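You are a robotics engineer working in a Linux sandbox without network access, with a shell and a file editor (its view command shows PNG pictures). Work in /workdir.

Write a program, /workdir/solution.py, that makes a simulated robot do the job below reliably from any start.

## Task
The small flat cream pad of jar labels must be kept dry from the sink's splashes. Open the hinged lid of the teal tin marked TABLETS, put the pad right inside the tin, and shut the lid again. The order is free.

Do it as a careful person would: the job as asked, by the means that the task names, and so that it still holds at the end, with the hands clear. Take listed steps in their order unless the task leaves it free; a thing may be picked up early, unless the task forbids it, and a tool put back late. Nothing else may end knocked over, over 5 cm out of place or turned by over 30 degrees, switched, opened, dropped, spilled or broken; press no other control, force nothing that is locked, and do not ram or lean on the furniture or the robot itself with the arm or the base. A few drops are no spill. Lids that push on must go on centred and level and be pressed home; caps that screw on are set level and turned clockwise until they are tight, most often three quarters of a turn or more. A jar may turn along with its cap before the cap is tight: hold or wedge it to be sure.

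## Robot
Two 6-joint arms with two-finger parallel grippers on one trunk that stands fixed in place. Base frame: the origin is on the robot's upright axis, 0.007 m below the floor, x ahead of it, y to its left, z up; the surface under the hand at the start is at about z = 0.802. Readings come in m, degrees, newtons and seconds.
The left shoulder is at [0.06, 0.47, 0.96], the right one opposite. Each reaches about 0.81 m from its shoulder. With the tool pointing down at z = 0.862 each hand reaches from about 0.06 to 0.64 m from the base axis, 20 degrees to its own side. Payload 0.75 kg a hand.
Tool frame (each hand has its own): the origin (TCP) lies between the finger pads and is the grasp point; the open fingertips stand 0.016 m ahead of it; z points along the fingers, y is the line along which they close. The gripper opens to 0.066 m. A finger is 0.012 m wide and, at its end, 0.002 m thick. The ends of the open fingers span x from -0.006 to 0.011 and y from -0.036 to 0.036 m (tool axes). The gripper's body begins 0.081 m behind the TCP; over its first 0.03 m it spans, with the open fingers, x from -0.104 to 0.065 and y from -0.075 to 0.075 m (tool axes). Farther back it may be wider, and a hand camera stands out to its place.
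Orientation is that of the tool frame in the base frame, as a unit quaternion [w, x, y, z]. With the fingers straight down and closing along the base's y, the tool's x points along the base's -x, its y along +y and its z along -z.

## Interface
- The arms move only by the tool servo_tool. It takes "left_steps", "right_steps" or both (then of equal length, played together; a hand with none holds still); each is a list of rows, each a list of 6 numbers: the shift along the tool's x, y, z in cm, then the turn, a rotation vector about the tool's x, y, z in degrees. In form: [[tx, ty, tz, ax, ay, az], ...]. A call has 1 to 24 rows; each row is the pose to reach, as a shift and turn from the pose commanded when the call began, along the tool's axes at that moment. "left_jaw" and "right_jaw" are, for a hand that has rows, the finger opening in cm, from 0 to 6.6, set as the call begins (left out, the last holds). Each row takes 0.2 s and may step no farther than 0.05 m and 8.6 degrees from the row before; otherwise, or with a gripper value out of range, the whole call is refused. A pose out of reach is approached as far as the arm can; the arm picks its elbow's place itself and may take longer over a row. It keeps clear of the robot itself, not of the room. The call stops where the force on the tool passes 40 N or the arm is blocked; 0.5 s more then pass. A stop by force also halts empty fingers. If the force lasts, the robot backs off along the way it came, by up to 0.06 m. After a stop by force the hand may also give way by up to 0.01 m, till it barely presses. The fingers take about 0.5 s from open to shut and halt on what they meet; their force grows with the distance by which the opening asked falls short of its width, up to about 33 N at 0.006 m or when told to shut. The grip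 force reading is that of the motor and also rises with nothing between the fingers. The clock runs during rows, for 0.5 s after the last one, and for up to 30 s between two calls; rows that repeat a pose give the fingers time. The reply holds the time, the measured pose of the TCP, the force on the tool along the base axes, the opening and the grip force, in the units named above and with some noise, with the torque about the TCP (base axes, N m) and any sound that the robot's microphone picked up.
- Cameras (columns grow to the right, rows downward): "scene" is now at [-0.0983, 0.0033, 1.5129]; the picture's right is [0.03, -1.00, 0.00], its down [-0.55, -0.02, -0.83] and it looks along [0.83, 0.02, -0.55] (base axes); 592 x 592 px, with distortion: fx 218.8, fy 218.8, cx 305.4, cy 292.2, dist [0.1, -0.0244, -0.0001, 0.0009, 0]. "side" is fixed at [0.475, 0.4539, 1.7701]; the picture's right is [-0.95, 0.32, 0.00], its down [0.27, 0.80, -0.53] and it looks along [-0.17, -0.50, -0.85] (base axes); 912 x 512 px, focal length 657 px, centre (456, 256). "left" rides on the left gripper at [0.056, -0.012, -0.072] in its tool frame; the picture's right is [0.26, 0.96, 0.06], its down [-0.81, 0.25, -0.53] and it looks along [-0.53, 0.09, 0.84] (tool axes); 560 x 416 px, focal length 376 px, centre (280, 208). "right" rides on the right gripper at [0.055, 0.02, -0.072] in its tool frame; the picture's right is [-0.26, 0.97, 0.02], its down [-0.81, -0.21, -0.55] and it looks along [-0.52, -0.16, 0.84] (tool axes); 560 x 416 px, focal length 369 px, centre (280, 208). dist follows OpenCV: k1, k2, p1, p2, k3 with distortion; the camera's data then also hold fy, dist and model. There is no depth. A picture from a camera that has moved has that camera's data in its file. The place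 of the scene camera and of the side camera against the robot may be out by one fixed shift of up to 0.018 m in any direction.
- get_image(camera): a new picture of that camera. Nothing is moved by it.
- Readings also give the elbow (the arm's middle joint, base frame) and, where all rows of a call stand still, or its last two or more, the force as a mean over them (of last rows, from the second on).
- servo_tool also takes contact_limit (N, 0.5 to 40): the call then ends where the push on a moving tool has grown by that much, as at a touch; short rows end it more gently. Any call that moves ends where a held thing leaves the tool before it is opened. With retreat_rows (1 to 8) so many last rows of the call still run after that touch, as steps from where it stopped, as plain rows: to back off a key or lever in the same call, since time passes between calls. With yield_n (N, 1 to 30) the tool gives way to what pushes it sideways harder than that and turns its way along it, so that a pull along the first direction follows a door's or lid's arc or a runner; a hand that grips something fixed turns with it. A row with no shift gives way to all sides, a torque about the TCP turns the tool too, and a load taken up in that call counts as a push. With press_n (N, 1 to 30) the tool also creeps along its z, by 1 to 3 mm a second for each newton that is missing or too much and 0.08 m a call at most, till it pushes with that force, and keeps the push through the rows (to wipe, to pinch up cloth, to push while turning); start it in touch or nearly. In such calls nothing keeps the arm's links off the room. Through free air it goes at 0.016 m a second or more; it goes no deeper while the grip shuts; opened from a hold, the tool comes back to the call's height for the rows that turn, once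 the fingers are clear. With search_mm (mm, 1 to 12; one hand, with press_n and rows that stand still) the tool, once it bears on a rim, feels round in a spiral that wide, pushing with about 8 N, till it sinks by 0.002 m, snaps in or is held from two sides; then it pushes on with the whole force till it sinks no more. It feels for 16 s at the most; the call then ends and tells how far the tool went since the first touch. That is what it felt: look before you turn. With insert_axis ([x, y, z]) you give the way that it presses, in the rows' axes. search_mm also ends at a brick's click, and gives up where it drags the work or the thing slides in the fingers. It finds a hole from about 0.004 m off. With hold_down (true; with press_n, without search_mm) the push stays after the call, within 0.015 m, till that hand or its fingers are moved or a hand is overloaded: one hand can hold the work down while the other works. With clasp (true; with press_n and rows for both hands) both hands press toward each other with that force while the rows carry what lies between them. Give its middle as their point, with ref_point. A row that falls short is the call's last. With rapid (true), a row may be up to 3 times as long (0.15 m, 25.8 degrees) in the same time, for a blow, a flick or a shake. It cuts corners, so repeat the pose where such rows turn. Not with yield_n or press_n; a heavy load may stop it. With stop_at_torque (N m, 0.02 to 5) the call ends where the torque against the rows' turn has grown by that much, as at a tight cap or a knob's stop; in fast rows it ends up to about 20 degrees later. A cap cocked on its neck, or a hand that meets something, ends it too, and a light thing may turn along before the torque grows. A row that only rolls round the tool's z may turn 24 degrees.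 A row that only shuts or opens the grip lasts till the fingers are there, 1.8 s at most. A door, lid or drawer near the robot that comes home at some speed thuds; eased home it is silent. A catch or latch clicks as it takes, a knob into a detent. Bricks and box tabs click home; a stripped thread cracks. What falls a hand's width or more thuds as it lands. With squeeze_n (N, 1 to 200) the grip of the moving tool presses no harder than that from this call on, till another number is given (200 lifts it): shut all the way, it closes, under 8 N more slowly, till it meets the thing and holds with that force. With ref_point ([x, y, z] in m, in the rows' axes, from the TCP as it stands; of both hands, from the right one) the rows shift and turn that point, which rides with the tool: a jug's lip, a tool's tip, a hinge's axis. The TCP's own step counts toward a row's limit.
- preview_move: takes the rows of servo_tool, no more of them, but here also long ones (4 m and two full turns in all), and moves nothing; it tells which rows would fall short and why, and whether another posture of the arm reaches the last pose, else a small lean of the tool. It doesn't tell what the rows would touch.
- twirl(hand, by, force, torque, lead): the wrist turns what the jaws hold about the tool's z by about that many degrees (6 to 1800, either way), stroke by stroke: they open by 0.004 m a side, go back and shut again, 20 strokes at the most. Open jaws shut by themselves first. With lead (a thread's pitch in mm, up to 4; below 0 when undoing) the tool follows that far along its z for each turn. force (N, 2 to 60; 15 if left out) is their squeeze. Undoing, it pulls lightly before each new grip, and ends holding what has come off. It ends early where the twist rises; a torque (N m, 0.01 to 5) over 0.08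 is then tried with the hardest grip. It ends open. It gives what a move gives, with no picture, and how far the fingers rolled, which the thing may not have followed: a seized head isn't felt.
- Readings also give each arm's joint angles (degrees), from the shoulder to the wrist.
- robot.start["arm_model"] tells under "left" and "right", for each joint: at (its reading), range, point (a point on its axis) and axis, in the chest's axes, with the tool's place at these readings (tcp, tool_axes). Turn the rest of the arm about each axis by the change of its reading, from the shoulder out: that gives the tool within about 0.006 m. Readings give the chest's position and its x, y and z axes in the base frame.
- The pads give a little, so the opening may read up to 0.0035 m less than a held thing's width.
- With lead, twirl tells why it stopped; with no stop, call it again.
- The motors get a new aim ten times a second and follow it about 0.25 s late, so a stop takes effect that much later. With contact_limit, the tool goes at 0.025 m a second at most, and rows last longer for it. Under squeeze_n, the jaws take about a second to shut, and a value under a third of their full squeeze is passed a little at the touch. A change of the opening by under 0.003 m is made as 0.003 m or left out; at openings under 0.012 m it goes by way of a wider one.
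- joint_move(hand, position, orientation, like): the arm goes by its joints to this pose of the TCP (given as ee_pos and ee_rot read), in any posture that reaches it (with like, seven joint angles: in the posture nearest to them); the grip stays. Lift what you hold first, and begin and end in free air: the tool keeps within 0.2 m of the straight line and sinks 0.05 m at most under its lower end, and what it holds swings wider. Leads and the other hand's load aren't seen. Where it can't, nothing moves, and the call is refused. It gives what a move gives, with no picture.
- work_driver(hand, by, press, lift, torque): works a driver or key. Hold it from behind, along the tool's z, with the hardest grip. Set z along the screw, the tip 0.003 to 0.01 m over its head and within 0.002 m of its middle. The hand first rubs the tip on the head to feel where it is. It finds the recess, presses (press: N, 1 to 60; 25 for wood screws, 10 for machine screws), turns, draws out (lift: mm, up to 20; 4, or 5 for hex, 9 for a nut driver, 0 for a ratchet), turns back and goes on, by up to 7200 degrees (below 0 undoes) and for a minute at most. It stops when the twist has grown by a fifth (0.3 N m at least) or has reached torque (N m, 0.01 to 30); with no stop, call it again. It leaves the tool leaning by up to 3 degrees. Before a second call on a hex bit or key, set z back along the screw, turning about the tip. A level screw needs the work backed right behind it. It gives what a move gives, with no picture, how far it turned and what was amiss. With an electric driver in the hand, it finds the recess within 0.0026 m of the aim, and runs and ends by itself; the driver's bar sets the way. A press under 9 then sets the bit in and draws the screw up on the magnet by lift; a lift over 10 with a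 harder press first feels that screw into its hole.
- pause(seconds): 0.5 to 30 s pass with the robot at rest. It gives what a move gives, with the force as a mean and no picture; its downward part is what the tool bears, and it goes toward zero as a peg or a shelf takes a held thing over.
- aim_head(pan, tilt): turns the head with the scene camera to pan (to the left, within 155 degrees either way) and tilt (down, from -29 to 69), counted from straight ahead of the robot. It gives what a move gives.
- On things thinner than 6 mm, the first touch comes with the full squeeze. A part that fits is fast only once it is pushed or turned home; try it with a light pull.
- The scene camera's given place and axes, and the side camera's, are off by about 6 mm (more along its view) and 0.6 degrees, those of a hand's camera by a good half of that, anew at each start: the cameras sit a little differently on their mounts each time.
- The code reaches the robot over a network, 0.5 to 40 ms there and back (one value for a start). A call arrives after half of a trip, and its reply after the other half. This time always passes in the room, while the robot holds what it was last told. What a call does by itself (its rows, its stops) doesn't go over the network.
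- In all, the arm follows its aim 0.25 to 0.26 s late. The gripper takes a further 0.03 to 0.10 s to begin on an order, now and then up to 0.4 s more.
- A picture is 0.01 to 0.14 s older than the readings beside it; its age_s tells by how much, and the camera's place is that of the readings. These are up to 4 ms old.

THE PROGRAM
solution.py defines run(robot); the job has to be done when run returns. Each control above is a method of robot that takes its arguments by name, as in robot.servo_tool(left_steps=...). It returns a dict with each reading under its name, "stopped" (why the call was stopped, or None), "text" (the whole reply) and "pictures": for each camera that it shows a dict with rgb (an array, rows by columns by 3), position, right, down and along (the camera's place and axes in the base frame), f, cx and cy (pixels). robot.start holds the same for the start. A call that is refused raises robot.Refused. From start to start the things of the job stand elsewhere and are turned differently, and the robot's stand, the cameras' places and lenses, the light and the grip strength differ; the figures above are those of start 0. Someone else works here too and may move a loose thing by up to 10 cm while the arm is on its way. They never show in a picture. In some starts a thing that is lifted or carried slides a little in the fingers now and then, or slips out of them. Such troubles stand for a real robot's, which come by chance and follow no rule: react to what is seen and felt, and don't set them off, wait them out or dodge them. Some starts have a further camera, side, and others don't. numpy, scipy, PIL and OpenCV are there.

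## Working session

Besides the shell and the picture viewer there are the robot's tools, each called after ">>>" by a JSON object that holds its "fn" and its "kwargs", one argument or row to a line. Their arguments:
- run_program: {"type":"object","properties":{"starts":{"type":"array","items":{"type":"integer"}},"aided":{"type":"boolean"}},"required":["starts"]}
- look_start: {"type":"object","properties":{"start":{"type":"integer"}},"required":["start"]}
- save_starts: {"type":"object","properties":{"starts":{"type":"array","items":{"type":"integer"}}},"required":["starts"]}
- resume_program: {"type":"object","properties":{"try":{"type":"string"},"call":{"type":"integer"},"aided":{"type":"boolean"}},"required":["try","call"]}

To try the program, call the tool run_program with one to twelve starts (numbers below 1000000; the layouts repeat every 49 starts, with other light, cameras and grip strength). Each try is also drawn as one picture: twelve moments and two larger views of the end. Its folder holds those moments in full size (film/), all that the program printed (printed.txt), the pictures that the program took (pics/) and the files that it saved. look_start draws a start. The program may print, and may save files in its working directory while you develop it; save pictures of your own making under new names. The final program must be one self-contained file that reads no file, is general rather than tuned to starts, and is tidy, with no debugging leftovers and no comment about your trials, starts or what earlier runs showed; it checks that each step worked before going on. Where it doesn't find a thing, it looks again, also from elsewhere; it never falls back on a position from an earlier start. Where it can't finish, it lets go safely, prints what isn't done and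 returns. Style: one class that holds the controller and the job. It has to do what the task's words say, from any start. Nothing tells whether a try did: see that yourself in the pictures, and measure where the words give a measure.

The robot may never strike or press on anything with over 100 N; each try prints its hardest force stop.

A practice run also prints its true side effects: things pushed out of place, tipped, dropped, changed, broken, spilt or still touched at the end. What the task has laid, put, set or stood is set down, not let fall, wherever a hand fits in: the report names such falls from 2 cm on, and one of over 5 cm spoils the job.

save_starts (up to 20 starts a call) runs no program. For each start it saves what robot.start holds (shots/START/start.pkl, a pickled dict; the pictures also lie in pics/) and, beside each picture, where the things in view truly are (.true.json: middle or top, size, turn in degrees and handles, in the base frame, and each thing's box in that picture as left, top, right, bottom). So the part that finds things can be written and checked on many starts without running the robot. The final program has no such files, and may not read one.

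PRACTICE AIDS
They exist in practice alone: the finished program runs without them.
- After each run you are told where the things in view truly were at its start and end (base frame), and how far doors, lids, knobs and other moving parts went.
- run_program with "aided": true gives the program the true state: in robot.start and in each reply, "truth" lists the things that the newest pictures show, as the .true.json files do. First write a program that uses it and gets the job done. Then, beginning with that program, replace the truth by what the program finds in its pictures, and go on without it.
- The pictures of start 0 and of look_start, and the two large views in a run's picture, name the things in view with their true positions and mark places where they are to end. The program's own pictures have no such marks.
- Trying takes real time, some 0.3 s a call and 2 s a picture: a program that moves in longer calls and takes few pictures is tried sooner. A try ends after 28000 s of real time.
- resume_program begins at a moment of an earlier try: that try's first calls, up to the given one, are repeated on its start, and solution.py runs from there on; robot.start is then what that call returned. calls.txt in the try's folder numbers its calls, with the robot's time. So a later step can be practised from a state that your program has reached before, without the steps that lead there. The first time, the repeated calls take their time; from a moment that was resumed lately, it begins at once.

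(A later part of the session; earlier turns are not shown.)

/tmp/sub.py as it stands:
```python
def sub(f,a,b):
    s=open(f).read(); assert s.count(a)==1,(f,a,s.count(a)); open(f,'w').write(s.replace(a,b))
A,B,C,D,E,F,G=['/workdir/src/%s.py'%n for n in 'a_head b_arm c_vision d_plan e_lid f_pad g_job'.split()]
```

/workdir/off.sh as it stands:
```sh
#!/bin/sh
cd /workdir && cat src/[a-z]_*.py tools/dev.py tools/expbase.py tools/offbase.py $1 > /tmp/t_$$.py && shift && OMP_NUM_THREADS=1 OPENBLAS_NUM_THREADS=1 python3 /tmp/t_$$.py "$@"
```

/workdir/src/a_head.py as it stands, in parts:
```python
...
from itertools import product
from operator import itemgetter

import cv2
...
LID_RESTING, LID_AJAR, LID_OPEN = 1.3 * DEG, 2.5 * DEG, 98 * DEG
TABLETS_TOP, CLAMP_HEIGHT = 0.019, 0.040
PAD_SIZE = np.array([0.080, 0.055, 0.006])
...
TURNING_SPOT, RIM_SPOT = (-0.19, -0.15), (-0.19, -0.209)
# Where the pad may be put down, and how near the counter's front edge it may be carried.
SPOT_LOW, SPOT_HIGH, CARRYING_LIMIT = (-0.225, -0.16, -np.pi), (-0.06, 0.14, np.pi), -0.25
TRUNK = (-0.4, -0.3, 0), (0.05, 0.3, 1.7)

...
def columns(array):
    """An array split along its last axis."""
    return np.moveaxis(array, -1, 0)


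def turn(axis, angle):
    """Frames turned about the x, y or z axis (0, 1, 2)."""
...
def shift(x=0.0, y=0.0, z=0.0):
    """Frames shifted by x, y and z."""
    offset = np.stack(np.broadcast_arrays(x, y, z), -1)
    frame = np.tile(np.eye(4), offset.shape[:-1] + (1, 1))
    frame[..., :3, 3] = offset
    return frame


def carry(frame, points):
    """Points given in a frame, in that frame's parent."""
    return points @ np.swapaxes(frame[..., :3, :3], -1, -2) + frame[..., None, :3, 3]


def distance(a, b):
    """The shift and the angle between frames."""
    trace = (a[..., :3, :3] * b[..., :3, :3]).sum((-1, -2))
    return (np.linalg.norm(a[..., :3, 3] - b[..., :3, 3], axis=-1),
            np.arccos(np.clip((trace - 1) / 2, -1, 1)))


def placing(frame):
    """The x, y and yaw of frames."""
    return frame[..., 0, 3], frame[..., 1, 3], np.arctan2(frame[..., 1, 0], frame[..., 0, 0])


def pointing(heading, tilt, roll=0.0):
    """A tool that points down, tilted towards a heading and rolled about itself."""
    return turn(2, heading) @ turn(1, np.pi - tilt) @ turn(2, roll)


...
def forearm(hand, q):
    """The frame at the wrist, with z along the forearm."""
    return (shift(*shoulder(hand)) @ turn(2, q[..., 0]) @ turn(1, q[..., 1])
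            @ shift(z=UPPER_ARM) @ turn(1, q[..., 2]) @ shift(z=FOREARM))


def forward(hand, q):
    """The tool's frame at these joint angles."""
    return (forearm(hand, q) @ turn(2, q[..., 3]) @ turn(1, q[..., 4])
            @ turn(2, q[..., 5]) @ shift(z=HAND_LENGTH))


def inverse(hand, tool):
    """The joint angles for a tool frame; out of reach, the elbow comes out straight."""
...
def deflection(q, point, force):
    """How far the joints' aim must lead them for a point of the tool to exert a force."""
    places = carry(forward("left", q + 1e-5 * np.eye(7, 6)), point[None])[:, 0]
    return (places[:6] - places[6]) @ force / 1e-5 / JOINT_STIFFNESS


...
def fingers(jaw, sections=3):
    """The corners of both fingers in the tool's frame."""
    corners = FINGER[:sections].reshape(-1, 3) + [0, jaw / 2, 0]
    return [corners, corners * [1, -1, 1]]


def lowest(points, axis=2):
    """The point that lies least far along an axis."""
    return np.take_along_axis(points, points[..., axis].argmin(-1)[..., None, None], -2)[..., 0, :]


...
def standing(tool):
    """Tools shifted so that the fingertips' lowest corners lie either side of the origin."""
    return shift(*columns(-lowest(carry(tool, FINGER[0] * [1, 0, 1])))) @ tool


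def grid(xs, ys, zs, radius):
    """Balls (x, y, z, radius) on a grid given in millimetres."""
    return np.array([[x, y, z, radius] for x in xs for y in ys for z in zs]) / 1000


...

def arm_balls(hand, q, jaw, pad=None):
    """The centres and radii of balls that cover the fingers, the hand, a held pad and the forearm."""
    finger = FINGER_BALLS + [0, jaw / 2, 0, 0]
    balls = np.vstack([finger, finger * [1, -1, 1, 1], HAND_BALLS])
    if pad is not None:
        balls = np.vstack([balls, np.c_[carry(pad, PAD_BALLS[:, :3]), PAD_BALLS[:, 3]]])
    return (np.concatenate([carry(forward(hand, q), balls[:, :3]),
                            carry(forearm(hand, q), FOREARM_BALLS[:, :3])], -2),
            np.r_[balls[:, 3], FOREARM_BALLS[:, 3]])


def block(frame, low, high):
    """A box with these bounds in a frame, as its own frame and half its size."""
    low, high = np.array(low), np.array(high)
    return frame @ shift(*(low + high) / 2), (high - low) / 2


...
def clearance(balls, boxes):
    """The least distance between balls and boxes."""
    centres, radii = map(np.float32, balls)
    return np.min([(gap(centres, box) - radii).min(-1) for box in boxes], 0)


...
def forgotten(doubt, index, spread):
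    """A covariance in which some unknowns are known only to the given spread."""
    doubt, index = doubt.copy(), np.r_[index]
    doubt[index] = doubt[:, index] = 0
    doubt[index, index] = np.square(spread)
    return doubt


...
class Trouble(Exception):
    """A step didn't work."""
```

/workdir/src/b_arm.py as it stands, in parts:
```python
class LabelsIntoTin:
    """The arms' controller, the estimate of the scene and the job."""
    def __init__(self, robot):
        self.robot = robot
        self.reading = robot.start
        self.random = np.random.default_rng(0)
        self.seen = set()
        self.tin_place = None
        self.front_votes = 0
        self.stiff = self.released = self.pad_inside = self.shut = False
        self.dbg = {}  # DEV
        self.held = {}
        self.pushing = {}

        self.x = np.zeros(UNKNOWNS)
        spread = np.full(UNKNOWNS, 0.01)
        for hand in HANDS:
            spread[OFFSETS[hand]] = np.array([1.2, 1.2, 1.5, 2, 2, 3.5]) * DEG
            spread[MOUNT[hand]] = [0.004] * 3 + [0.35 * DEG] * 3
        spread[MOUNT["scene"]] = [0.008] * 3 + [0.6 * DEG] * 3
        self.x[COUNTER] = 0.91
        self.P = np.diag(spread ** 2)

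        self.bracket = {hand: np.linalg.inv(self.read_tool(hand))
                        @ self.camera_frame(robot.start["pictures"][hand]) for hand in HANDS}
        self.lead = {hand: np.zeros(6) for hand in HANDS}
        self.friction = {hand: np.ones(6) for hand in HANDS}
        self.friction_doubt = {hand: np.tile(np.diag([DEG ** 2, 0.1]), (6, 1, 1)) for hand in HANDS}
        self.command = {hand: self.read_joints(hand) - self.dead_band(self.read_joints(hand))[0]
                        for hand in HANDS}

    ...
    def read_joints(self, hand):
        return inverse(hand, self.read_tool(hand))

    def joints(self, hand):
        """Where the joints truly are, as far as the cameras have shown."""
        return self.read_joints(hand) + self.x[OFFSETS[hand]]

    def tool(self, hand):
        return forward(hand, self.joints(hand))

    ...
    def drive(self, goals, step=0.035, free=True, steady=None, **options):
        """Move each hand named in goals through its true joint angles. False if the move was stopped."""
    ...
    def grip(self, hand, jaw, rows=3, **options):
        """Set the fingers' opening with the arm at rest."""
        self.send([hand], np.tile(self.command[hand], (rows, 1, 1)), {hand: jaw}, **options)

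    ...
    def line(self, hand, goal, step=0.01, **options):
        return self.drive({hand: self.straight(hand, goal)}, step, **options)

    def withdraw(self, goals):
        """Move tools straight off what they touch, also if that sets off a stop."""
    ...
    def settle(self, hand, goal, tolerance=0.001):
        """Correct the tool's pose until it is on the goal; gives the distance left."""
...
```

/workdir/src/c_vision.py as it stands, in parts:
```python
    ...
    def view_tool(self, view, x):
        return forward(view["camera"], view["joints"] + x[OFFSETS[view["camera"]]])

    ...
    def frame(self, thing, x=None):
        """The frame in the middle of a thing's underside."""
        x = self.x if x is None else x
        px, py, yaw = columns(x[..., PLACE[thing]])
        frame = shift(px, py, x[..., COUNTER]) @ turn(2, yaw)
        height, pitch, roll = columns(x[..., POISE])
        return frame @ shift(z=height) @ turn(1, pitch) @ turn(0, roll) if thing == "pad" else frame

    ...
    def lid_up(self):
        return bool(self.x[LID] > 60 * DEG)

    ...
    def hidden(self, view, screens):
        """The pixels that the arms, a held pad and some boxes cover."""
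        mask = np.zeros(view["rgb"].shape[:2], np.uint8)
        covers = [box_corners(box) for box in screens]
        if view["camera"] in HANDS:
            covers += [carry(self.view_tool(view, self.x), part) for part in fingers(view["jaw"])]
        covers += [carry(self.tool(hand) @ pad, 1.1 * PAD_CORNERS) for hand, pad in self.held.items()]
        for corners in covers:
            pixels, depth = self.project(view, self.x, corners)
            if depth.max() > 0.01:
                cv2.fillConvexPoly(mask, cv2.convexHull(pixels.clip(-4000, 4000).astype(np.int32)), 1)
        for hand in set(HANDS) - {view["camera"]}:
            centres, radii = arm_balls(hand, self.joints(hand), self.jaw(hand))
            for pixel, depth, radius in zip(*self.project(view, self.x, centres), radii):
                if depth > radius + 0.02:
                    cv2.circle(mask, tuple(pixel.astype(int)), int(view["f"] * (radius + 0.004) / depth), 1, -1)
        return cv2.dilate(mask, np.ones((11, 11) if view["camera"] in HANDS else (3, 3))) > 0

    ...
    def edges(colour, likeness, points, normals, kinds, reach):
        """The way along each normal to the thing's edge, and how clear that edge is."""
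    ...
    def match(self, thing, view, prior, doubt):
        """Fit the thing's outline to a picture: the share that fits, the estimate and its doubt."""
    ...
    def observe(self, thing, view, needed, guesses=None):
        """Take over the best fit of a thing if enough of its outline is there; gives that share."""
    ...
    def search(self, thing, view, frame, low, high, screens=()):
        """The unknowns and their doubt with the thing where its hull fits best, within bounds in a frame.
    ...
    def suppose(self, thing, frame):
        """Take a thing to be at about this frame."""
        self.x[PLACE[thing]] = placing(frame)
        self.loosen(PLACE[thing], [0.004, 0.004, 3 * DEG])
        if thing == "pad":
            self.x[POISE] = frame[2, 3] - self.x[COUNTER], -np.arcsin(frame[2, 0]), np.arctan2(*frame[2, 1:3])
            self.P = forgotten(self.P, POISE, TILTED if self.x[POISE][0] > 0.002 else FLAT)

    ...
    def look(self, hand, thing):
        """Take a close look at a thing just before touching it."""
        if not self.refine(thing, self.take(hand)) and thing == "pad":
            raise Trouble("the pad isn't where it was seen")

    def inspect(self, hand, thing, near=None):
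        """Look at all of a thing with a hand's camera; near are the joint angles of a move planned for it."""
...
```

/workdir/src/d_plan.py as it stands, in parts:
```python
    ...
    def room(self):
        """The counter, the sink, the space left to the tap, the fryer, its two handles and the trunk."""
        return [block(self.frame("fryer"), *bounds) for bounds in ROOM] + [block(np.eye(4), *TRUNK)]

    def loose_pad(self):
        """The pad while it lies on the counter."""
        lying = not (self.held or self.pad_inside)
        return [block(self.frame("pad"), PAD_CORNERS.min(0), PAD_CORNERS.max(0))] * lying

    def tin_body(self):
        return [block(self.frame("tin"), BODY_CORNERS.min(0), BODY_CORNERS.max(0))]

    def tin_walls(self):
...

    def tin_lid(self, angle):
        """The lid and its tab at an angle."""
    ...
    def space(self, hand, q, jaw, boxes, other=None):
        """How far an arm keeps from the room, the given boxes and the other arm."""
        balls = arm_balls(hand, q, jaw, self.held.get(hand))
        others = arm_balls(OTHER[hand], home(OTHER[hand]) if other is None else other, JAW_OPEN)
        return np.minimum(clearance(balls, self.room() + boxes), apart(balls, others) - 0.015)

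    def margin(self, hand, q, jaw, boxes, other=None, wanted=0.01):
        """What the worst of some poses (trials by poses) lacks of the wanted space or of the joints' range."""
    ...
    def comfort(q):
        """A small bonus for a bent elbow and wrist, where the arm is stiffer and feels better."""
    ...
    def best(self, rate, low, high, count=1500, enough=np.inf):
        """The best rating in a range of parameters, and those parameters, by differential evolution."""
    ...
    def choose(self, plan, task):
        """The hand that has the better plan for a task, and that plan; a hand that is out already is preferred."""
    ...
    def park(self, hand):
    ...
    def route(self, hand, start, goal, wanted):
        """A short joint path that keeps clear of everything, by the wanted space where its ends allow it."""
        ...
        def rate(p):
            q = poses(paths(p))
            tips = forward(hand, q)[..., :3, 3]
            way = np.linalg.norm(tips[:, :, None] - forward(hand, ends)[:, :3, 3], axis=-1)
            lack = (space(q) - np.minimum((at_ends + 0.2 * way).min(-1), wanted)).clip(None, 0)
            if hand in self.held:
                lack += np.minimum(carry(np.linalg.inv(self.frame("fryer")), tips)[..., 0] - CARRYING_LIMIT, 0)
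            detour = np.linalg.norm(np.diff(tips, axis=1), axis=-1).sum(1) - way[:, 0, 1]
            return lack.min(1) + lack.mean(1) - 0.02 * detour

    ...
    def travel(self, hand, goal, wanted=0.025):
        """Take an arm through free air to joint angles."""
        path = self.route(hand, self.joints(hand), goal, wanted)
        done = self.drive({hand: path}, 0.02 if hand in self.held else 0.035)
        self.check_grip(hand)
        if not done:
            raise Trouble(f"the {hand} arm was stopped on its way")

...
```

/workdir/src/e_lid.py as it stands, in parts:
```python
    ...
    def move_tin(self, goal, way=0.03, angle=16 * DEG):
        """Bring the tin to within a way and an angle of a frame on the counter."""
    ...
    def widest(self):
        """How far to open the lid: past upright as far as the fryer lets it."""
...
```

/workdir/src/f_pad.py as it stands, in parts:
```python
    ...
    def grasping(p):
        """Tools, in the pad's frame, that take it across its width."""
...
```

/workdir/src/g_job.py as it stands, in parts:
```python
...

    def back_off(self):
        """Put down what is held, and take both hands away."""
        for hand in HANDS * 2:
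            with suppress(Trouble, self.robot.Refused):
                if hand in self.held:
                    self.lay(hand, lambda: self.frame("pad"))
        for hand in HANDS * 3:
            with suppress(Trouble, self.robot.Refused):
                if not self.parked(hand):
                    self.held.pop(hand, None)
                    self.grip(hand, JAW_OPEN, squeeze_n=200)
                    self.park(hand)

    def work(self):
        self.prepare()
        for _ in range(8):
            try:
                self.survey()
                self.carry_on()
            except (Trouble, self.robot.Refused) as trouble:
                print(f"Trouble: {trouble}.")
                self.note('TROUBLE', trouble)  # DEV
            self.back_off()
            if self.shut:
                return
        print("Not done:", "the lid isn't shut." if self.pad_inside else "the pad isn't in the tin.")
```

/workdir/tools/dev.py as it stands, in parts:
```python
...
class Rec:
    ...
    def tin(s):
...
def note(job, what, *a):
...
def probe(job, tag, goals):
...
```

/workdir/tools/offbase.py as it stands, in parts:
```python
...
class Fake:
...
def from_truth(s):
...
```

>>> {"fn": "resume_program", "kwargs": {
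  "try": "052_start47",
  "call": 213,
  "aided": true
}}

```text
start 47: the program ran to its end; ended at 374 s after 24 calls; force stops 0; side effects: label pad was dropped, not set down; picture: runs/056_start47/film.png
truly, at the start (base frame, m): tablets tin lid middle [0.452, -0.089, 0.956], turned to -0.0 degrees (shut 0.0, open 100.0); pad of jar labels middle [0.423, 0.13, 0.906], turned -8.0 degrees; tablets tin middle [0.451, -0.089, 0.928], turned 55.0 degrees; left fryer dial middle [0.6, 0.162, 1.15], turned to 0.0 degrees (shut 0.0, open 240.0); right fryer dial middle [0.599, -0.013, 1.15], turned to 0.0 degrees (shut 0.0, open 240.0); left fryer drawer middle [0.642, 0.162, 0.979], slid to 0.0 (shut 0.0, open 0.2); right fryer drawer middle [0.641, -0.013, 0.979], slid to 0.0 (shut 0.0, open 0.2)
truly, at the end (base frame, m): tablets tin lid middle [0.39, -0.04, 1.01], turned to 99.3 degrees (shut 0.0, open 100.0); pad of jar labels middle [0.373, 0.113, 0.906], turned 34.0 degrees; tablets tin middle [0.446, -0.08, 0.928], turned 55.0 degrees; dishwasher tablet middle [0.455, -0.025, 0.914], turned 145.0 degrees; left fryer dial middle [0.6, 0.162, 1.15], turned to 0.0 degrees (shut 0.0, open 240.0); right fryer dial middle [0.599, -0.013, 1.15], turned to 0.0 degrees (shut 0.0, open 240.0); dishwasher tablet middle [0.426, -0.066, 0.914], turned 150.0 degrees; dishwasher tablet middle [0.398, -0.106, 0.914], turned 145.0 degrees; dishwasher tablet middle [0.467, -0.094, 0.914], turned 149.0 degrees; dishwasher tablet middle [0.439, -0.131, 0.914], turned 150.0 degrees; left fryer drawer middle [0.642, 0.162, 0.979], slid to 0.0 (shut 0.0, open 0.2); right fryer drawer middle [0.641, -0.013, 0.979], slid to 0.0 (shut 0.0, open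 0.2); air fryer middle [0.735, 0.074, 1.055], turned -90.0 degrees
truly, parts that move: tablets tin lid turns from 0 (shut) to 100 (open) degrees: -0 at the start, -0 to 99.3 on the way, 99.3 at the end; left fryer dial turns from 0 (shut) to 240 (open) degrees: 0 at the start, 0 to 0 on the way, 0 at the end; right fryer dial turns from 0 (shut) to 240 (open) degrees: 0 at the start, 0 to 0 on the way, 0 at the end; left fryer drawer slides from 0 (shut) to 200 (open) mm: 0 at the start, 0 to 0 on the way, 0 at the end; right fryer drawer slides from 0 (shut) to 200 (open) mm: 0 at the start, 0 to 0 on the way, 0 at the end; dishwasher door turns from 0 (shut) to 88 (open) degrees: -0 at the start, -0 to -0 on the way, -0 at the end
355.4 [0.385, 0.086, 0.9199] 0.0543 11.9 ([0.381, 0.088, 0.906], 33.0, 0) 
356.4 [0.3846, 0.0856, 0.9287] 0.0543 11.8 ([0.381, 0.087, 0.915], 33.0, 0) 
357.8 [0.3733, 0.0826, 0.9646] 0.0543 12.2 ([0.369, 0.085, 0.951], 33.0, 1) 
360.0 [0.3536, 0.0799, 1.1129] 0.054 12.9 ([0.351, 0.085, 1.099], 34.0, 15) 
361.6 [0.3765, 0.0981, 1.1064] 0.054 11.6 ([0.374, 0.104, 1.092], 34.0, 17) 
363.2 [0.3546, 0.0811, 1.1199] 0.054 12.0 ([0.352, 0.087, 1.106], 34.0, 16) 
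364.8 [0.376, 0.0973, 1.1045] 0.054 12.1 ([0.374, 0.103, 1.09], 34.0, 17) 
366.4 [0.3557, 0.0818, 1.1208] 0.054 11.8 ([0.353, 0.088, 1.107], 34.0, 16) 
368.6 [0.3764, 0.0987, 1.1057] 0.0515 0.1 ([0.373, 0.113, 0.906], 34.0, 0) stopped in row 5 (right hand): the held thing left the tool; the commanded pose is now the measured one
370.3 [0.3529, 0.0787, 1.1265] 0.0515 0.1 ([0.373, 0.113, 0.906], 34.0, 0) 
371.9 [0.3732, 0.0953, 1.1125] 0.0515 0.0 ([0.373, 0.113, 0.906], 34.0, 0) 
373.5 [0.3524, 0.0791, 1.1272] 0.0515 0.0 ([0.373, 0.113, 0.906], 34.0, 0)
```

```bash
cd /workdir && ls runs/056_start47/pics | head -30 | tr '\n' ' '; python3 - <<'EOF'
import cv2,glob,numpy as np
fs=sorted(glob.glob('runs/056_start47/pics/*right.png'))
ims=[cv2.resize((255*(cv2.imread(fs[i])/255.)**.6).astype('u1')[60:330,40:520],None,fx=1.35,fy=1.35,interpolation=cv2.INTER_CUBIC) for i in (-12,-10,-9,-5)]
cv2.imwrite('v/a.png',np.vstack([np.hstack(ims[:2]),np.hstack(ims[2:])]))
EOF
```

```text
251_right.json 251_right.png 253_right.json 253_right.png 255_right.json 255_right.png 257_right.json 257_right.png 259_right.json 259_right.png 261_right.json 261_right.png 263_right.json 263_right.png 265_right.json 265_right.png 267_right.json 267_right.png 269_right.json 269_right.png 272_right.json 272_right.png 274_right.json 274_right.png 
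```

View /workdir/v/a.png

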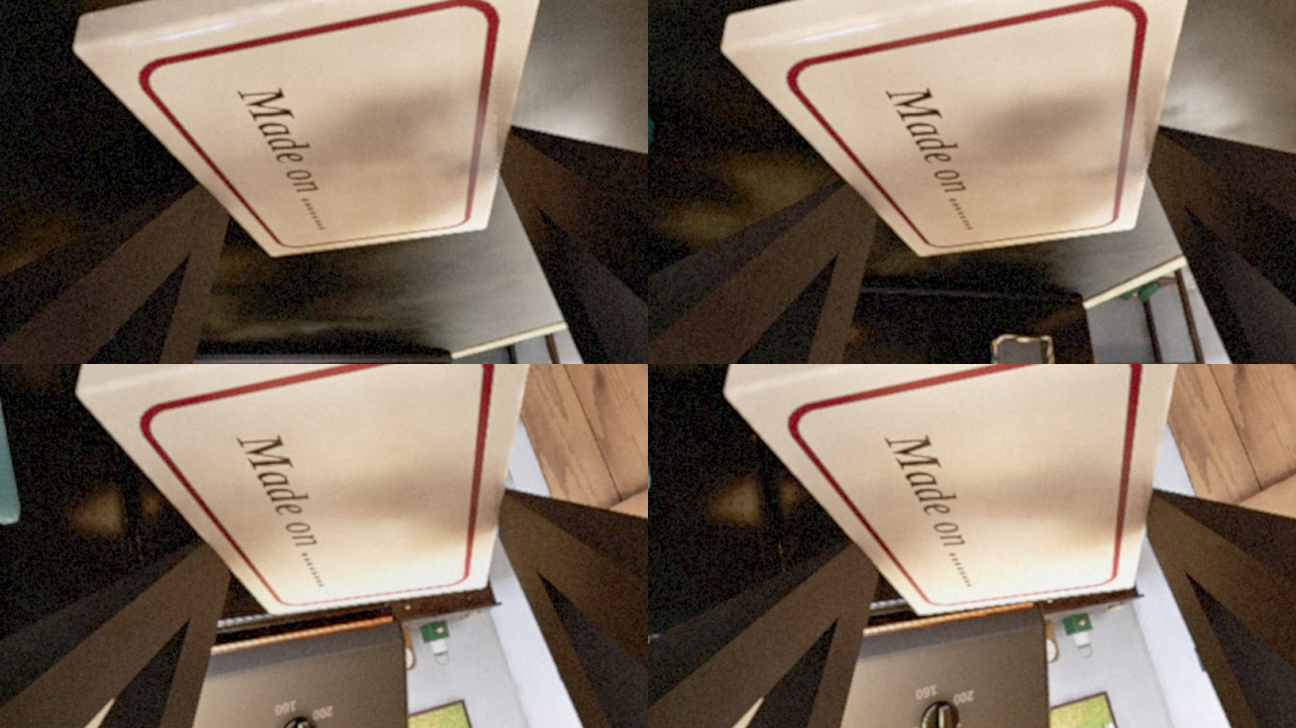

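```bash
cd /workdir && cat > /tmp/k.py <<'EOF'
import re,json
def heldfit(job,view,grasp):
    h=view['camera']; tool=job.view_tool(view,job.x); pad=tool@np.linalg.inv(job.grasping(np.array(grasp)))
    job.screens=lambda *a:[]; job.suppose('pad',pad)
    P=np.eye(UNKNOWNS)*1e-10; P=forgotten(P,np.r_[PLACE['pad'],POISE],[.002,.002,.03,.002,.06,.04])
    sh,x,_=max((job.match('pad',view,job.x,P) for _ in range(3)),key=lambda f:f[0])
    rel=np.linalg.inv(job.frame('pad',x))@tool
    tips=[carry(rel,f[:4]) for f in fingers(view['jaw'])]
    return '%.2f depth %s x %.1f'%(sh,[round(6-1e3*t[:,2].min(),1) for t in tips],1e3*lowest(tips[0])[0])
for run in sys.argv[1:]:
    L=pickle.load(open(f'/workdir/runs/{run}/log.pkl','rb')); job=LabelsIntoTin(Fake(L[0]))
    for h in HANDS: job.observe('fingers',dict(L[0]['pictures'][h],camera=h,joints=job.read_joints(h),jaw=job.jaw(h)),.4)
    plans=[(int(l.split()[0]),[float(a) for a in re.search(r'array\(\[(.*?)\]',l).group(1).split(',')][:3]) for l in open(f'/workdir/runs/{run}/fits.txt') if ' put the pad into the tin ' in l and 'array' in l]
    for i,r in enumerate(L[1:],1):
        n,k=r['_call']
        if 'left_ee_pos' in r: job.reading=r
        if n=='get_image' and k['camera'] in HANDS and .05<job.jaw(k['camera'])<.056 and plans[0][0]<i:
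            c=k['camera']; g=[p for j,p in plans if j<i][-1]
            print(run,i,c,np.round(g,2),heldfit(job,dict(r['pictures'][c],camera=c,joints=job.read_joints(c),jaw=job.jaw(c)),g))
    if run=='052_start47':
        job.reading=L[213]
        for f in sorted(glob.glob('/workdir/runs/05[56]_start47/pics/*right.png')):
            v=dict(L[0]['pictures']['right'],rgb=cv2.imread(f)[:,:,::-1],camera='right',joints=job.read_joints('right'),jaw=.0543)
            print(f[14:],heldfit(job,v,[.5,-.567,0]))
EOF
./off.sh /tmp/k.py 052_start47 052_start38 052_start27 052_start8 052_start30 051_start47 042_start14 042_start15 048_start13 042_start0 | sed 's/np.float64//g'
```

```text
052_start47 344 left [ 0.63  0.56 -0.  ] 0.69 depth [(5.5), (4.9)] x -1.3
052_start47 372 right [-0.75  0.78 -0.  ] 0.94 depth [(5.1), (5.0)] x 0.7
055_start47/pics/251_right.png 0.99 depth [(5.2), (5.2)] x -1.0
055_start47/pics/253_right.png 0.98 depth [(5.2), (5.3)] x -1.0
055_start47/pics/255_right.png 0.99 depth [(5.3), (5.2)] x -1.0
055_start47/pics/257_right.png 0.92 depth [(5.3), (5.2)] x -1.0
055_start47/pics/259_right.png 0.95 depth [(5.3), (5.2)] x -1.0
055_start47/pics/261_right.png 0.14 depth [(5.2), (5.5)] x -1.1
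056_start47/pics/251_right.png 0.99 depth [(5.2), (5.2)] x -1.0
056_start47/pics/253_right.png 0.98 depth [(5.2), (5.3)] x -1.0
056_start47/pics/255_right.png 0.98 depth [(5.2), (5.2)] x -1.0
056_start47/pics/257_right.png 0.94 depth [(3.2), (3.0)] x -1.3
056_start47/pics/259_right.png 0.93 depth [(3.2), (3.0)] x -1.3
056_start47/pics/261_right.png 0.94 depth [(3.2), (3.0)] x -1.3
056_start47/pics/263_right.png 0.92 depth [(3.2), (3.0)] x -1.2
056_start47/pics/265_right.png 0.94 depth [(3.2), (3.0)] x -1.3
056_start47/pics/267_right.png 0.24 depth [(4.7), (8.0)] x 2.4
056_start47/pics/269_right.png 0.22 depth [(5.6), (6.5)] x -0.6
056_start47/pics/272_right.png 0.18 depth [(5.4), (5.5)] x 1.8
056_start47/pics/274_right.png 0.24 depth [(6.6), (7.1)] x 1.8
052_start38 65 right [-0.31  0.73 -0.02] 0.94 depth [(3.0), (2.8)] x -18.2
052_start27 216 right [ 0.91 -0.86  0.01] 0.99 depth [(5.3), (5.2)] x 14.9
052_start8 211 right [-0.5   0.95 -0.01] 0.94 depth [(5.5), (5.4)] x -7.1
052_start30 57 left [ 0.47 -0.45 -0.  ] 0.87 depth [(6.1), (6.0)] x -4.2
051_start47 118 left [-0.32  0.91 -0.01] 0.83 depth [(12.7), (12.3)] x -14.3
042_start14 271 left [ 0.3  -0.84  0.02] 0.94 depth [(4.6), (4.6)] x 19.2
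042_start15 63 left [-0.13 -0.46  0.  ] 0.97 depth [(6.2), (6.2)] x 0.5
048_start13 81 left [-0.46  0.59  0.  ] 0.94 depth [(2.3), (2.3)] x 1.1
042_start0 39 left [-0.73 -0.55  0.02] 0.91 depth [(6.3), (5.5)] x 20.3
```

```bash
cd /workdir && cp src/f_pad.py tools/f_pad_relay2.txt && cat > src/f_pad.py <<'EOF'

    # ---------------------------------------------------------------- the pad

    @staticmethod
    def grasping(p):
        """Tools, in the pad's frame, that take it across its width."""
        flip, tilt, along = columns(p[..., :3])
        return shift(along) @ standing(pointing(0, tilt, np.pi * (flip > 0)))

    @staticmethod
    def above(tool, way):
        """Tools drawn back from the pad: first upward, then also along their fingers."""
        back = 0.55 * np.maximum(way - 0.01, 0)
        return shift(z=way - back) @ tool @ shift(z=-back)

    def laying(self, p):
        """Frames of the pad just above the tablets."""
        x, y, yaw, pitch, roll, hover = columns(p[..., 3:])
        pad = turn(2, yaw) @ turn(1, pitch) @ turn(0, roll)
        height = np.maximum(0.002 - lowest(carry(pad, PAD_CORNERS))[..., 2], 0.013 * hover)
        return self.frame("tin") @ shift(x, y, TABLETS_TOP + height) @ pad

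    def carrying(self, hand, p):
        """Tools that carry the pad in a straight line, just high enough to pass the tin's rim."""
        ends = []
        for pad in (self.frame("pad"), self.laying(p)):
            lift = self.x[COUNTER] + CARRYING_HEIGHT - lowest(carry(pad, PAD_CORNERS))[..., 2]
            ends.append(shift(z=np.maximum(lift, 0.01)) @ pad @ self.grasping(p))
        tools = forward(hand, np.linspace(*inverse(hand, np.array(ends)), 7, axis=-2))
        tools[..., :3, 3] = np.linspace(*ends, 7, axis=-3)[..., :3, 3]
        underside = lowest(carry(tools @ np.linalg.inv(self.grasping(p[..., None, :])), PAD_CORNERS))[..., 2]
        return shift(z=np.maximum(self.x[COUNTER] + CARRYING_HEIGHT - underside, 0)) @ tools

    def plan_transfer(self, hand, lid):
        """A grasp and a place in the tin."""
        def rate(p):
            grasp, place, way = self.grasping(p[:, None]), self.laying(p[:, None]), self.carrying(hand, p)
            tools = [self.above(self.frame("pad") @ grasp, np.array([0.05, 0.01])), way,
                     shift(z=np.array([0.02, 0])) @ place @ grasp]
            q = inverse(hand, np.concatenate(tools, 1))
            pads = carry(way @ np.linalg.inv(grasp), PAD_BALLS[:, :3]), PAD_BALLS[:, 3]
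            free = clearance(pads, self.tin_lid(lid) + self.room()[3:6]).min(1)
            corners = np.abs(carry(np.linalg.inv(self.frame("tin")) @ place, PAD_CORNERS))[..., :2]
            inside = ([TIN_DEPTH / 2, TIN_WIDTH / 2] - corners).min((1, 2, 3)) - TIN_WALL
            fall = place[:, 0, 2, 3] - self.x[COUNTER] - TABLETS_TOP
            return (self.margin(hand, q, JAW_OPEN, self.tin_walls() + self.tin_lid(lid), wanted=0.008)
                    + 0.5 * self.comfort(q) + 2 * np.minimum(free - 0.008, 0)
                    + np.minimum(inside - 0.008, 0) + 0.1 * np.minimum(inside - 0.016, 0)
                    - 0.1 * fall + 2 * np.minimum(0.016 - fall, 0) - 0.002 * p[:, 1] ** 4 - 6 * p[:, 2] ** 2)

        return self.best(rate, -TRANSFER_RANGE, TRANSFER_RANGE, 4000)

    def check_grip(self, hand):
        if abs(self.jaw(hand) - PAD_SIZE[1]) > 0.004:
            raise Trouble("the pad isn't between the fingers")

    def pick(self, hand, p):
        """Grip the pad where it lies."""
        def tool(way):
            return self.above(self.frame("pad") @ self.grasping(p), way)

        self.inspect(hand, "pad", inverse(hand, tool(0)))
        self.travel(hand, inverse(hand, tool(0.05)))
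        self.look(hand, "pad")
        self.line(hand, tool(0.014))
        self.look(hand, "pad")
        self.settle(hand, tool(0.009), 0.0015)
        self.line(hand, tool(-0.005 if self.x[POISE][0] > PAD_SIZE[2] else -0.002), 0.005, free=False)
        self.probe('down', {hand: tool(0)})  # DEV
        self.grip(hand, 0, 6, squeeze_n=SQUEEZE)

    def bring(self, hand, p):
        """Carry the gripped pad down into the tin, or back to where it lay if something is in the way."""
        start, goal, way = self.tool(hand), self.laying(p) @ self.grasping(p), self.carrying(hand, p)
        self.check_grip(hand)
        done = (self.line(hand, way[0], 0.02) and self.drive({hand: inverse(hand, way[1:])}, 0.025)
                and self.line(hand, goal, free=False))
        self.probe('lay', {hand: goal})  # DEV
        self.check_grip(hand)
        if not done or self.tool(hand)[2, 3] > goal[2, 3] + 0.01:
            for tool in (*way[distance(way, self.tool(hand))[0].argmin()::-1], start):
                self.withdraw({hand: tool})
            raise Trouble("something is in the pad's way")

    def transfer(self):
        """Put the pad into the open tin."""
        hand, p = self.choose(lambda hand: self.plan_transfer(hand, self.x[LID]), "put the pad into the tin")
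        self.park(OTHER[hand])
        self.inspect(hand, "tin", inverse(hand, self.laying(p) @ self.grasping(p)))
        self.pick(hand, p)
        try:
            self.bring(hand, p)
        finally:
            self.grip(hand, JAW_LOOSE, 2, squeeze_n=200)
            self.withdraw({hand: shift(z=0.045) @ self.tool(hand)})
            self.grip(hand, JAW_OPEN, 1)
        self.suppose("pad", self.laying(np.r_[p[:6], 0, 0, 0]))
        self.inspect(hand, "tin")
        self.inspect(hand, "pad")
        self.check_pad()
        if not self.pad_inside:
            raise Trouble("the pad isn't right inside the tin")

    def check_pad(self):
        """With both just seen, tell whether all of the pad is in the open tin and under its rim."""
        corners = carry(np.linalg.inv(self.frame("tin")) @ self.frame("pad"), PAD_CORNERS)
        self.pad_inside = self.lid_up() and bool((np.abs(corners) < BODY_CORNERS.max(0) + [0.002, 0.002, 0]).all())
        self.note('inside', self.pad_inside, np.round(np.abs(corners).max(0) * 1000))  # DEV

    def sliding(self, p, goal):
        """Tools whose half-open fingertips stand on the pad as it slides to a frame."""
        along, across, heading, tilt = columns(p[..., None, :])
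        x, y = columns(PAD_SIZE[:2] / 2 - 0.009 - JAW_SLIDING / 2 * np.abs(turn(2, heading)[..., :2, 1]))
        pads = shift(*np.linspace(0, (goal - self.frame("pad"))[:2, 3], 6).T) @ self.frame("pad")
        return pads @ shift(along * x, across * y, PAD_SIZE[2]) @ standing(pointing(heading, tilt))

    def open_spot(self):
        """The frame that the pad can best be slid to: off the tin, the fryer and the counter's edges."""
        pad = np.linalg.inv(self.frame("fryer")) @ self.frame("pad")
        spots = grid(range(-200, -139, 20), range(-160, 121, 20), (0,), 0)[:, :2]
        x, y = columns(np.linspace(pad[:2, 3], spots, 7)[1:])
        pads = self.frame("fryer") @ shift(x, y) @ turn(2, placing(pad)[2])
        free = clearance((carry(pads, PAD_BALLS[:, :3]), PAD_BALLS[:, 3]), self.tin_body())
        score = 30 * free.min(0, initial=0) + 3 * np.minimum(free[-1], 0.07) - np.abs(spots - PAD_SPOT).sum(1)
        return pads[-1, score.argmax()]

    def plan_slide(self, hand, goal):
        def rate(p):
            tools = self.sliding(p, goal)[:, [0, *range(6), 5]]
            q = inverse(hand, self.above(tools, np.array([0.04] + [0] * 6 + [0.04])))
            return (self.margin(hand, q, JAW_SLIDING, self.tin(), wanted=0.005) + 0.3 * self.comfort(q)
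                    - 0.001 * (p[:, :2] ** 2).sum(1) - 0.01 * p[:, 3] ** 4)

        return self.best(rate, [-1, -1, -np.pi, -0.65], [1, 1, np.pi, 0.75], 800)

    def slide(self):
        """Slide the pad into the open with two fingertips on its top."""
        def tools():
            return self.sliding(p, goal)

        goal = self.open_spot()
        hand, p = self.choose(lambda hand: self.plan_slide(hand, goal), "slide the pad")
        self.park(OTHER[hand])
        self.inspect(hand, "pad", inverse(hand, tools()[0]))
        self.grip(hand, JAW_SLIDING)
        self.travel(hand, inverse(hand, self.above(tools()[0], 0.04)))
        self.look(hand, "pad")
        self.settle(hand, shift(z=0.006) @ tools()[0], 0.002)
        path = [q + deflection(q, FINGERTIP * UP, -SLIDING_FORCE * UP) for q in inverse(hand, tools())]
        self.drive({hand: path[:1] * 2 + path}, 0.006, free=False)
        self.probe('slid', {hand: tools()[-1]})  # DEV
        self.suppose("pad", goal)
        for way in (0.01, 0.03):
            self.withdraw({hand: self.above(self.tool(hand), way)})
        self.grip(hand, JAW_OPEN)
        self.inspect(hand, "pad")

    def prospect(self, place, slid):
        """How good the pad's way would be with the tin at a place on the counter, and with the pad slid or not."""
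        estimate = self.x.copy(), self.P.copy()
        self.suppose("tin", self.frame("fryer") @ place)
        if slid:
            self.suppose("pad", self.open_spot())
        score = max(self.plan_transfer(hand, self.widest())[0] for hand in HANDS)
        self.x, self.P = estimate
        return score

    def arrange(self):
        """If the pad has no good way into the tin, turn the tin towards it, slide it into the open, or both."""
        here = np.linalg.inv(self.frame("fryer")) @ self.frame("tin")
        places = sorted(shift(*TURNING_SPOT) @ turn(2, FACINGS), key=lambda place: distance(place, here)[1])
        options, scores = list(product([here] + places, (False, True))), []
        for effort, option in enumerate(options):
            scores.append(self.prospect(*option) - 0.001 * effort)
            if max(scores) > -0.01 - 0.0015 * effort:
                break
        place, slid = options[np.argmax(scores)]
        self.note('arrange', [round(1e3 * s) for s in scores], round(placing(place)[2] / DEG), slid)  # DEV
        self.move_tin(place)
        if slid:
            self.slide()
EOF
cat > /tmp/p.py <<'EOF'
exec(open('/tmp/sub.py').read())
sub(A,'''# Where the pad may be put down, and how near the counter's front edge it may be carried.
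SPOT_LOW, SPOT_HIGH, CARRYING_LIMIT = (-0.225, -0.16, -np.pi), (-0.06, 0.14, np.pi), -0.25
''','''# Where the pad is easy to take, and the ways for the tin to face so that its lid isn't in the pad's way.
PAD_SPOT, FACINGS = (-0.18, 0.08), np.array([50, 100, 160]) * DEG
''')
sub(A,'from operator import itemgetter\n','')
sub(A,'TABLETS_TOP, CLAMP_HEIGHT = 0.019, 0.040','TABLETS_TOP, CLAMP_HEIGHT, CARRYING_HEIGHT = 0.019, 0.040, 0.062')
sub(A,'''def arm_balls(hand, q, jaw, pad=None):
    """The centres and radii of balls that cover the fingers, the hand, a held pad and the forearm."""''','''def arm_balls(hand, q, jaw):
    """The centres and radii of balls that cover the fingers, the hand and the forearm."""''')
sub(A,'''    if pad is not None:
        balls = np.vstack([balls, np.c_[carry(pad, PAD_BALLS[:, :3]), PAD_BALLS[:, 3]]])
''','')
sub(B,'        self.held = {}\n','')
sub(C,'''        covers += [carry(self.tool(hand) @ pad, 1.1 * PAD_CORNERS) for hand, pad in self.held.items()]
''','')
sub(C,'the arms, a held pad and some boxes','the arms and some boxes')
sub(D,'''        """The pad while it lies on the counter."""
        lying = not (self.held or self.pad_inside)
        return [block(self.frame("pad"), PAD_CORNERS.min(0), PAD_CORNERS.max(0))] * lying
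''','''        """The pad, unless it is in the tin."""
        return [] if self.pad_inside else [block(self.frame("pad"), PAD_CORNERS.min(0), PAD_CORNERS.max(0))]
''')
sub(D,'arm_balls(hand, q, jaw, self.held.get(hand))','arm_balls(hand, q, jaw)')
sub(D,'''            if hand in self.held:
                lack += np.minimum(carry(np.linalg.inv(self.frame("fryer")), tips)[..., 0] - CARRYING_LIMIT, 0)
''','')
sub(D,'''        path = self.route(hand, self.joints(hand), goal, wanted)
        done = self.drive({hand: path}, 0.02 if hand in self.held else 0.035)
        self.check_grip(hand)
        if not done:
''','''        if not self.drive({hand: self.route(hand, self.joints(hand), goal, wanted)}):
''')
s=open(G).read(); a=s.index('    def back_off'); b=s.index('    def work')
s=s[:a]+'''    def back_off(self):
        """Take both hands away, open."""
        for hand in HANDS * 3:
            with suppress(Trouble, self.robot.Refused):
                self.park(hand)
                if self.jaw(hand) < JAW_OPEN - 0.002:
                    self.grip(hand, JAW_OPEN, squeeze_n=200)

'''+s[b:]
open(G,'w').write(s.replace('range(8)','range(12)'))
EOF
python3 /tmp/p.py; grep -n "held" src/*.py; cat > /tmp/h.py <<'EOF'
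for s in sys.argv[1:]:
    job=from_truth(int(s.rstrip('m'))); job.joints=home; t0=time.time(); out=[]
    job.x[LID]=max(job.x[LID],6*DEG)
    if 'm' in s: job.x[PLACE['pad']]=[.608,.1,-104*DEG]; job.x[LID]=98*DEG
    job.note=lambda w,*a:out.extend(a); job.move_tin=lambda p:job.suppose('tin',job.frame('fryer')@p)
    job.slide=lambda:out.append([round(1e3*job.plan_slide(h,job.open_spot())[0]) for h in HANDS])
    f=placing(np.linalg.inv(job.frame('fryer'))@job.frame('tin'))[2]
    job.arrange()
    print(s,'front %.0f'%(f/DEG),*out,'%.0fs'%(time.time()-t0),flush=True) if len(out[0])>1 else print(s,out[0],end=' ')
EOF
(./off.sh /tmp/h.py 8m $(seq 0 23) > /tmp/o1 &  ./off.sh /tmp/h.py $(seq 24 48) > /tmp/o2; wait); cat /tmp/o1 /tmp/o2
```

```text
src/b_arm.py:157:        raise Trouble("an arm is held up")
8m front -36 [-137, -68, -138, -11] 50 True [-3, -135] 12s
0 [-7] 1 front 37 [-14, -5] 37 True [-1, -135] 12s
2 front -76 [-57, -55, -3] 160 False 22s
3 front -110 [-45, -49, -5] 160 False 17s
4 front 168 [-16, -7] 168 True [0, -135] 10s
5 front 1 [-34, -26, -9] 50 False 13s
6 front 16 [-25, -10] 16 True [0, -135] 14s
7 front -78 [-57, -62, -12] 160 False 23s
8 front -36 [-70, -68, -46, -12] 50 True [-1, -135] 22s
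9 front 100 [-37, -8] 100 True [0, -135] 10s
10 [-4] 11 front 170 [-22, -3] 170 True [0, -135] 11s
12 [-2] 13 [-2] 14 front -64 [-66, -63, -8] 50 False 16s
15 [-3] 16 [-1] 17 [-4] 18 [-3] 19 [-3] 20 front -113 [-62, -53, -22, -7] 160 True [-1, -93] 20s
21 [-9] 22 front -87 [-66, -45, -3] 160 False 24s
23 [-1] 24 [-1] 25 front -140 [-24, -32, -3] 160 False 18s./off.sh: line 2:  8625 Killed                     OMP_NUM_THREADS=1 OPENBLAS_NUM_THREADS=1 python3 /tmp/t_$$.py "$@"
```

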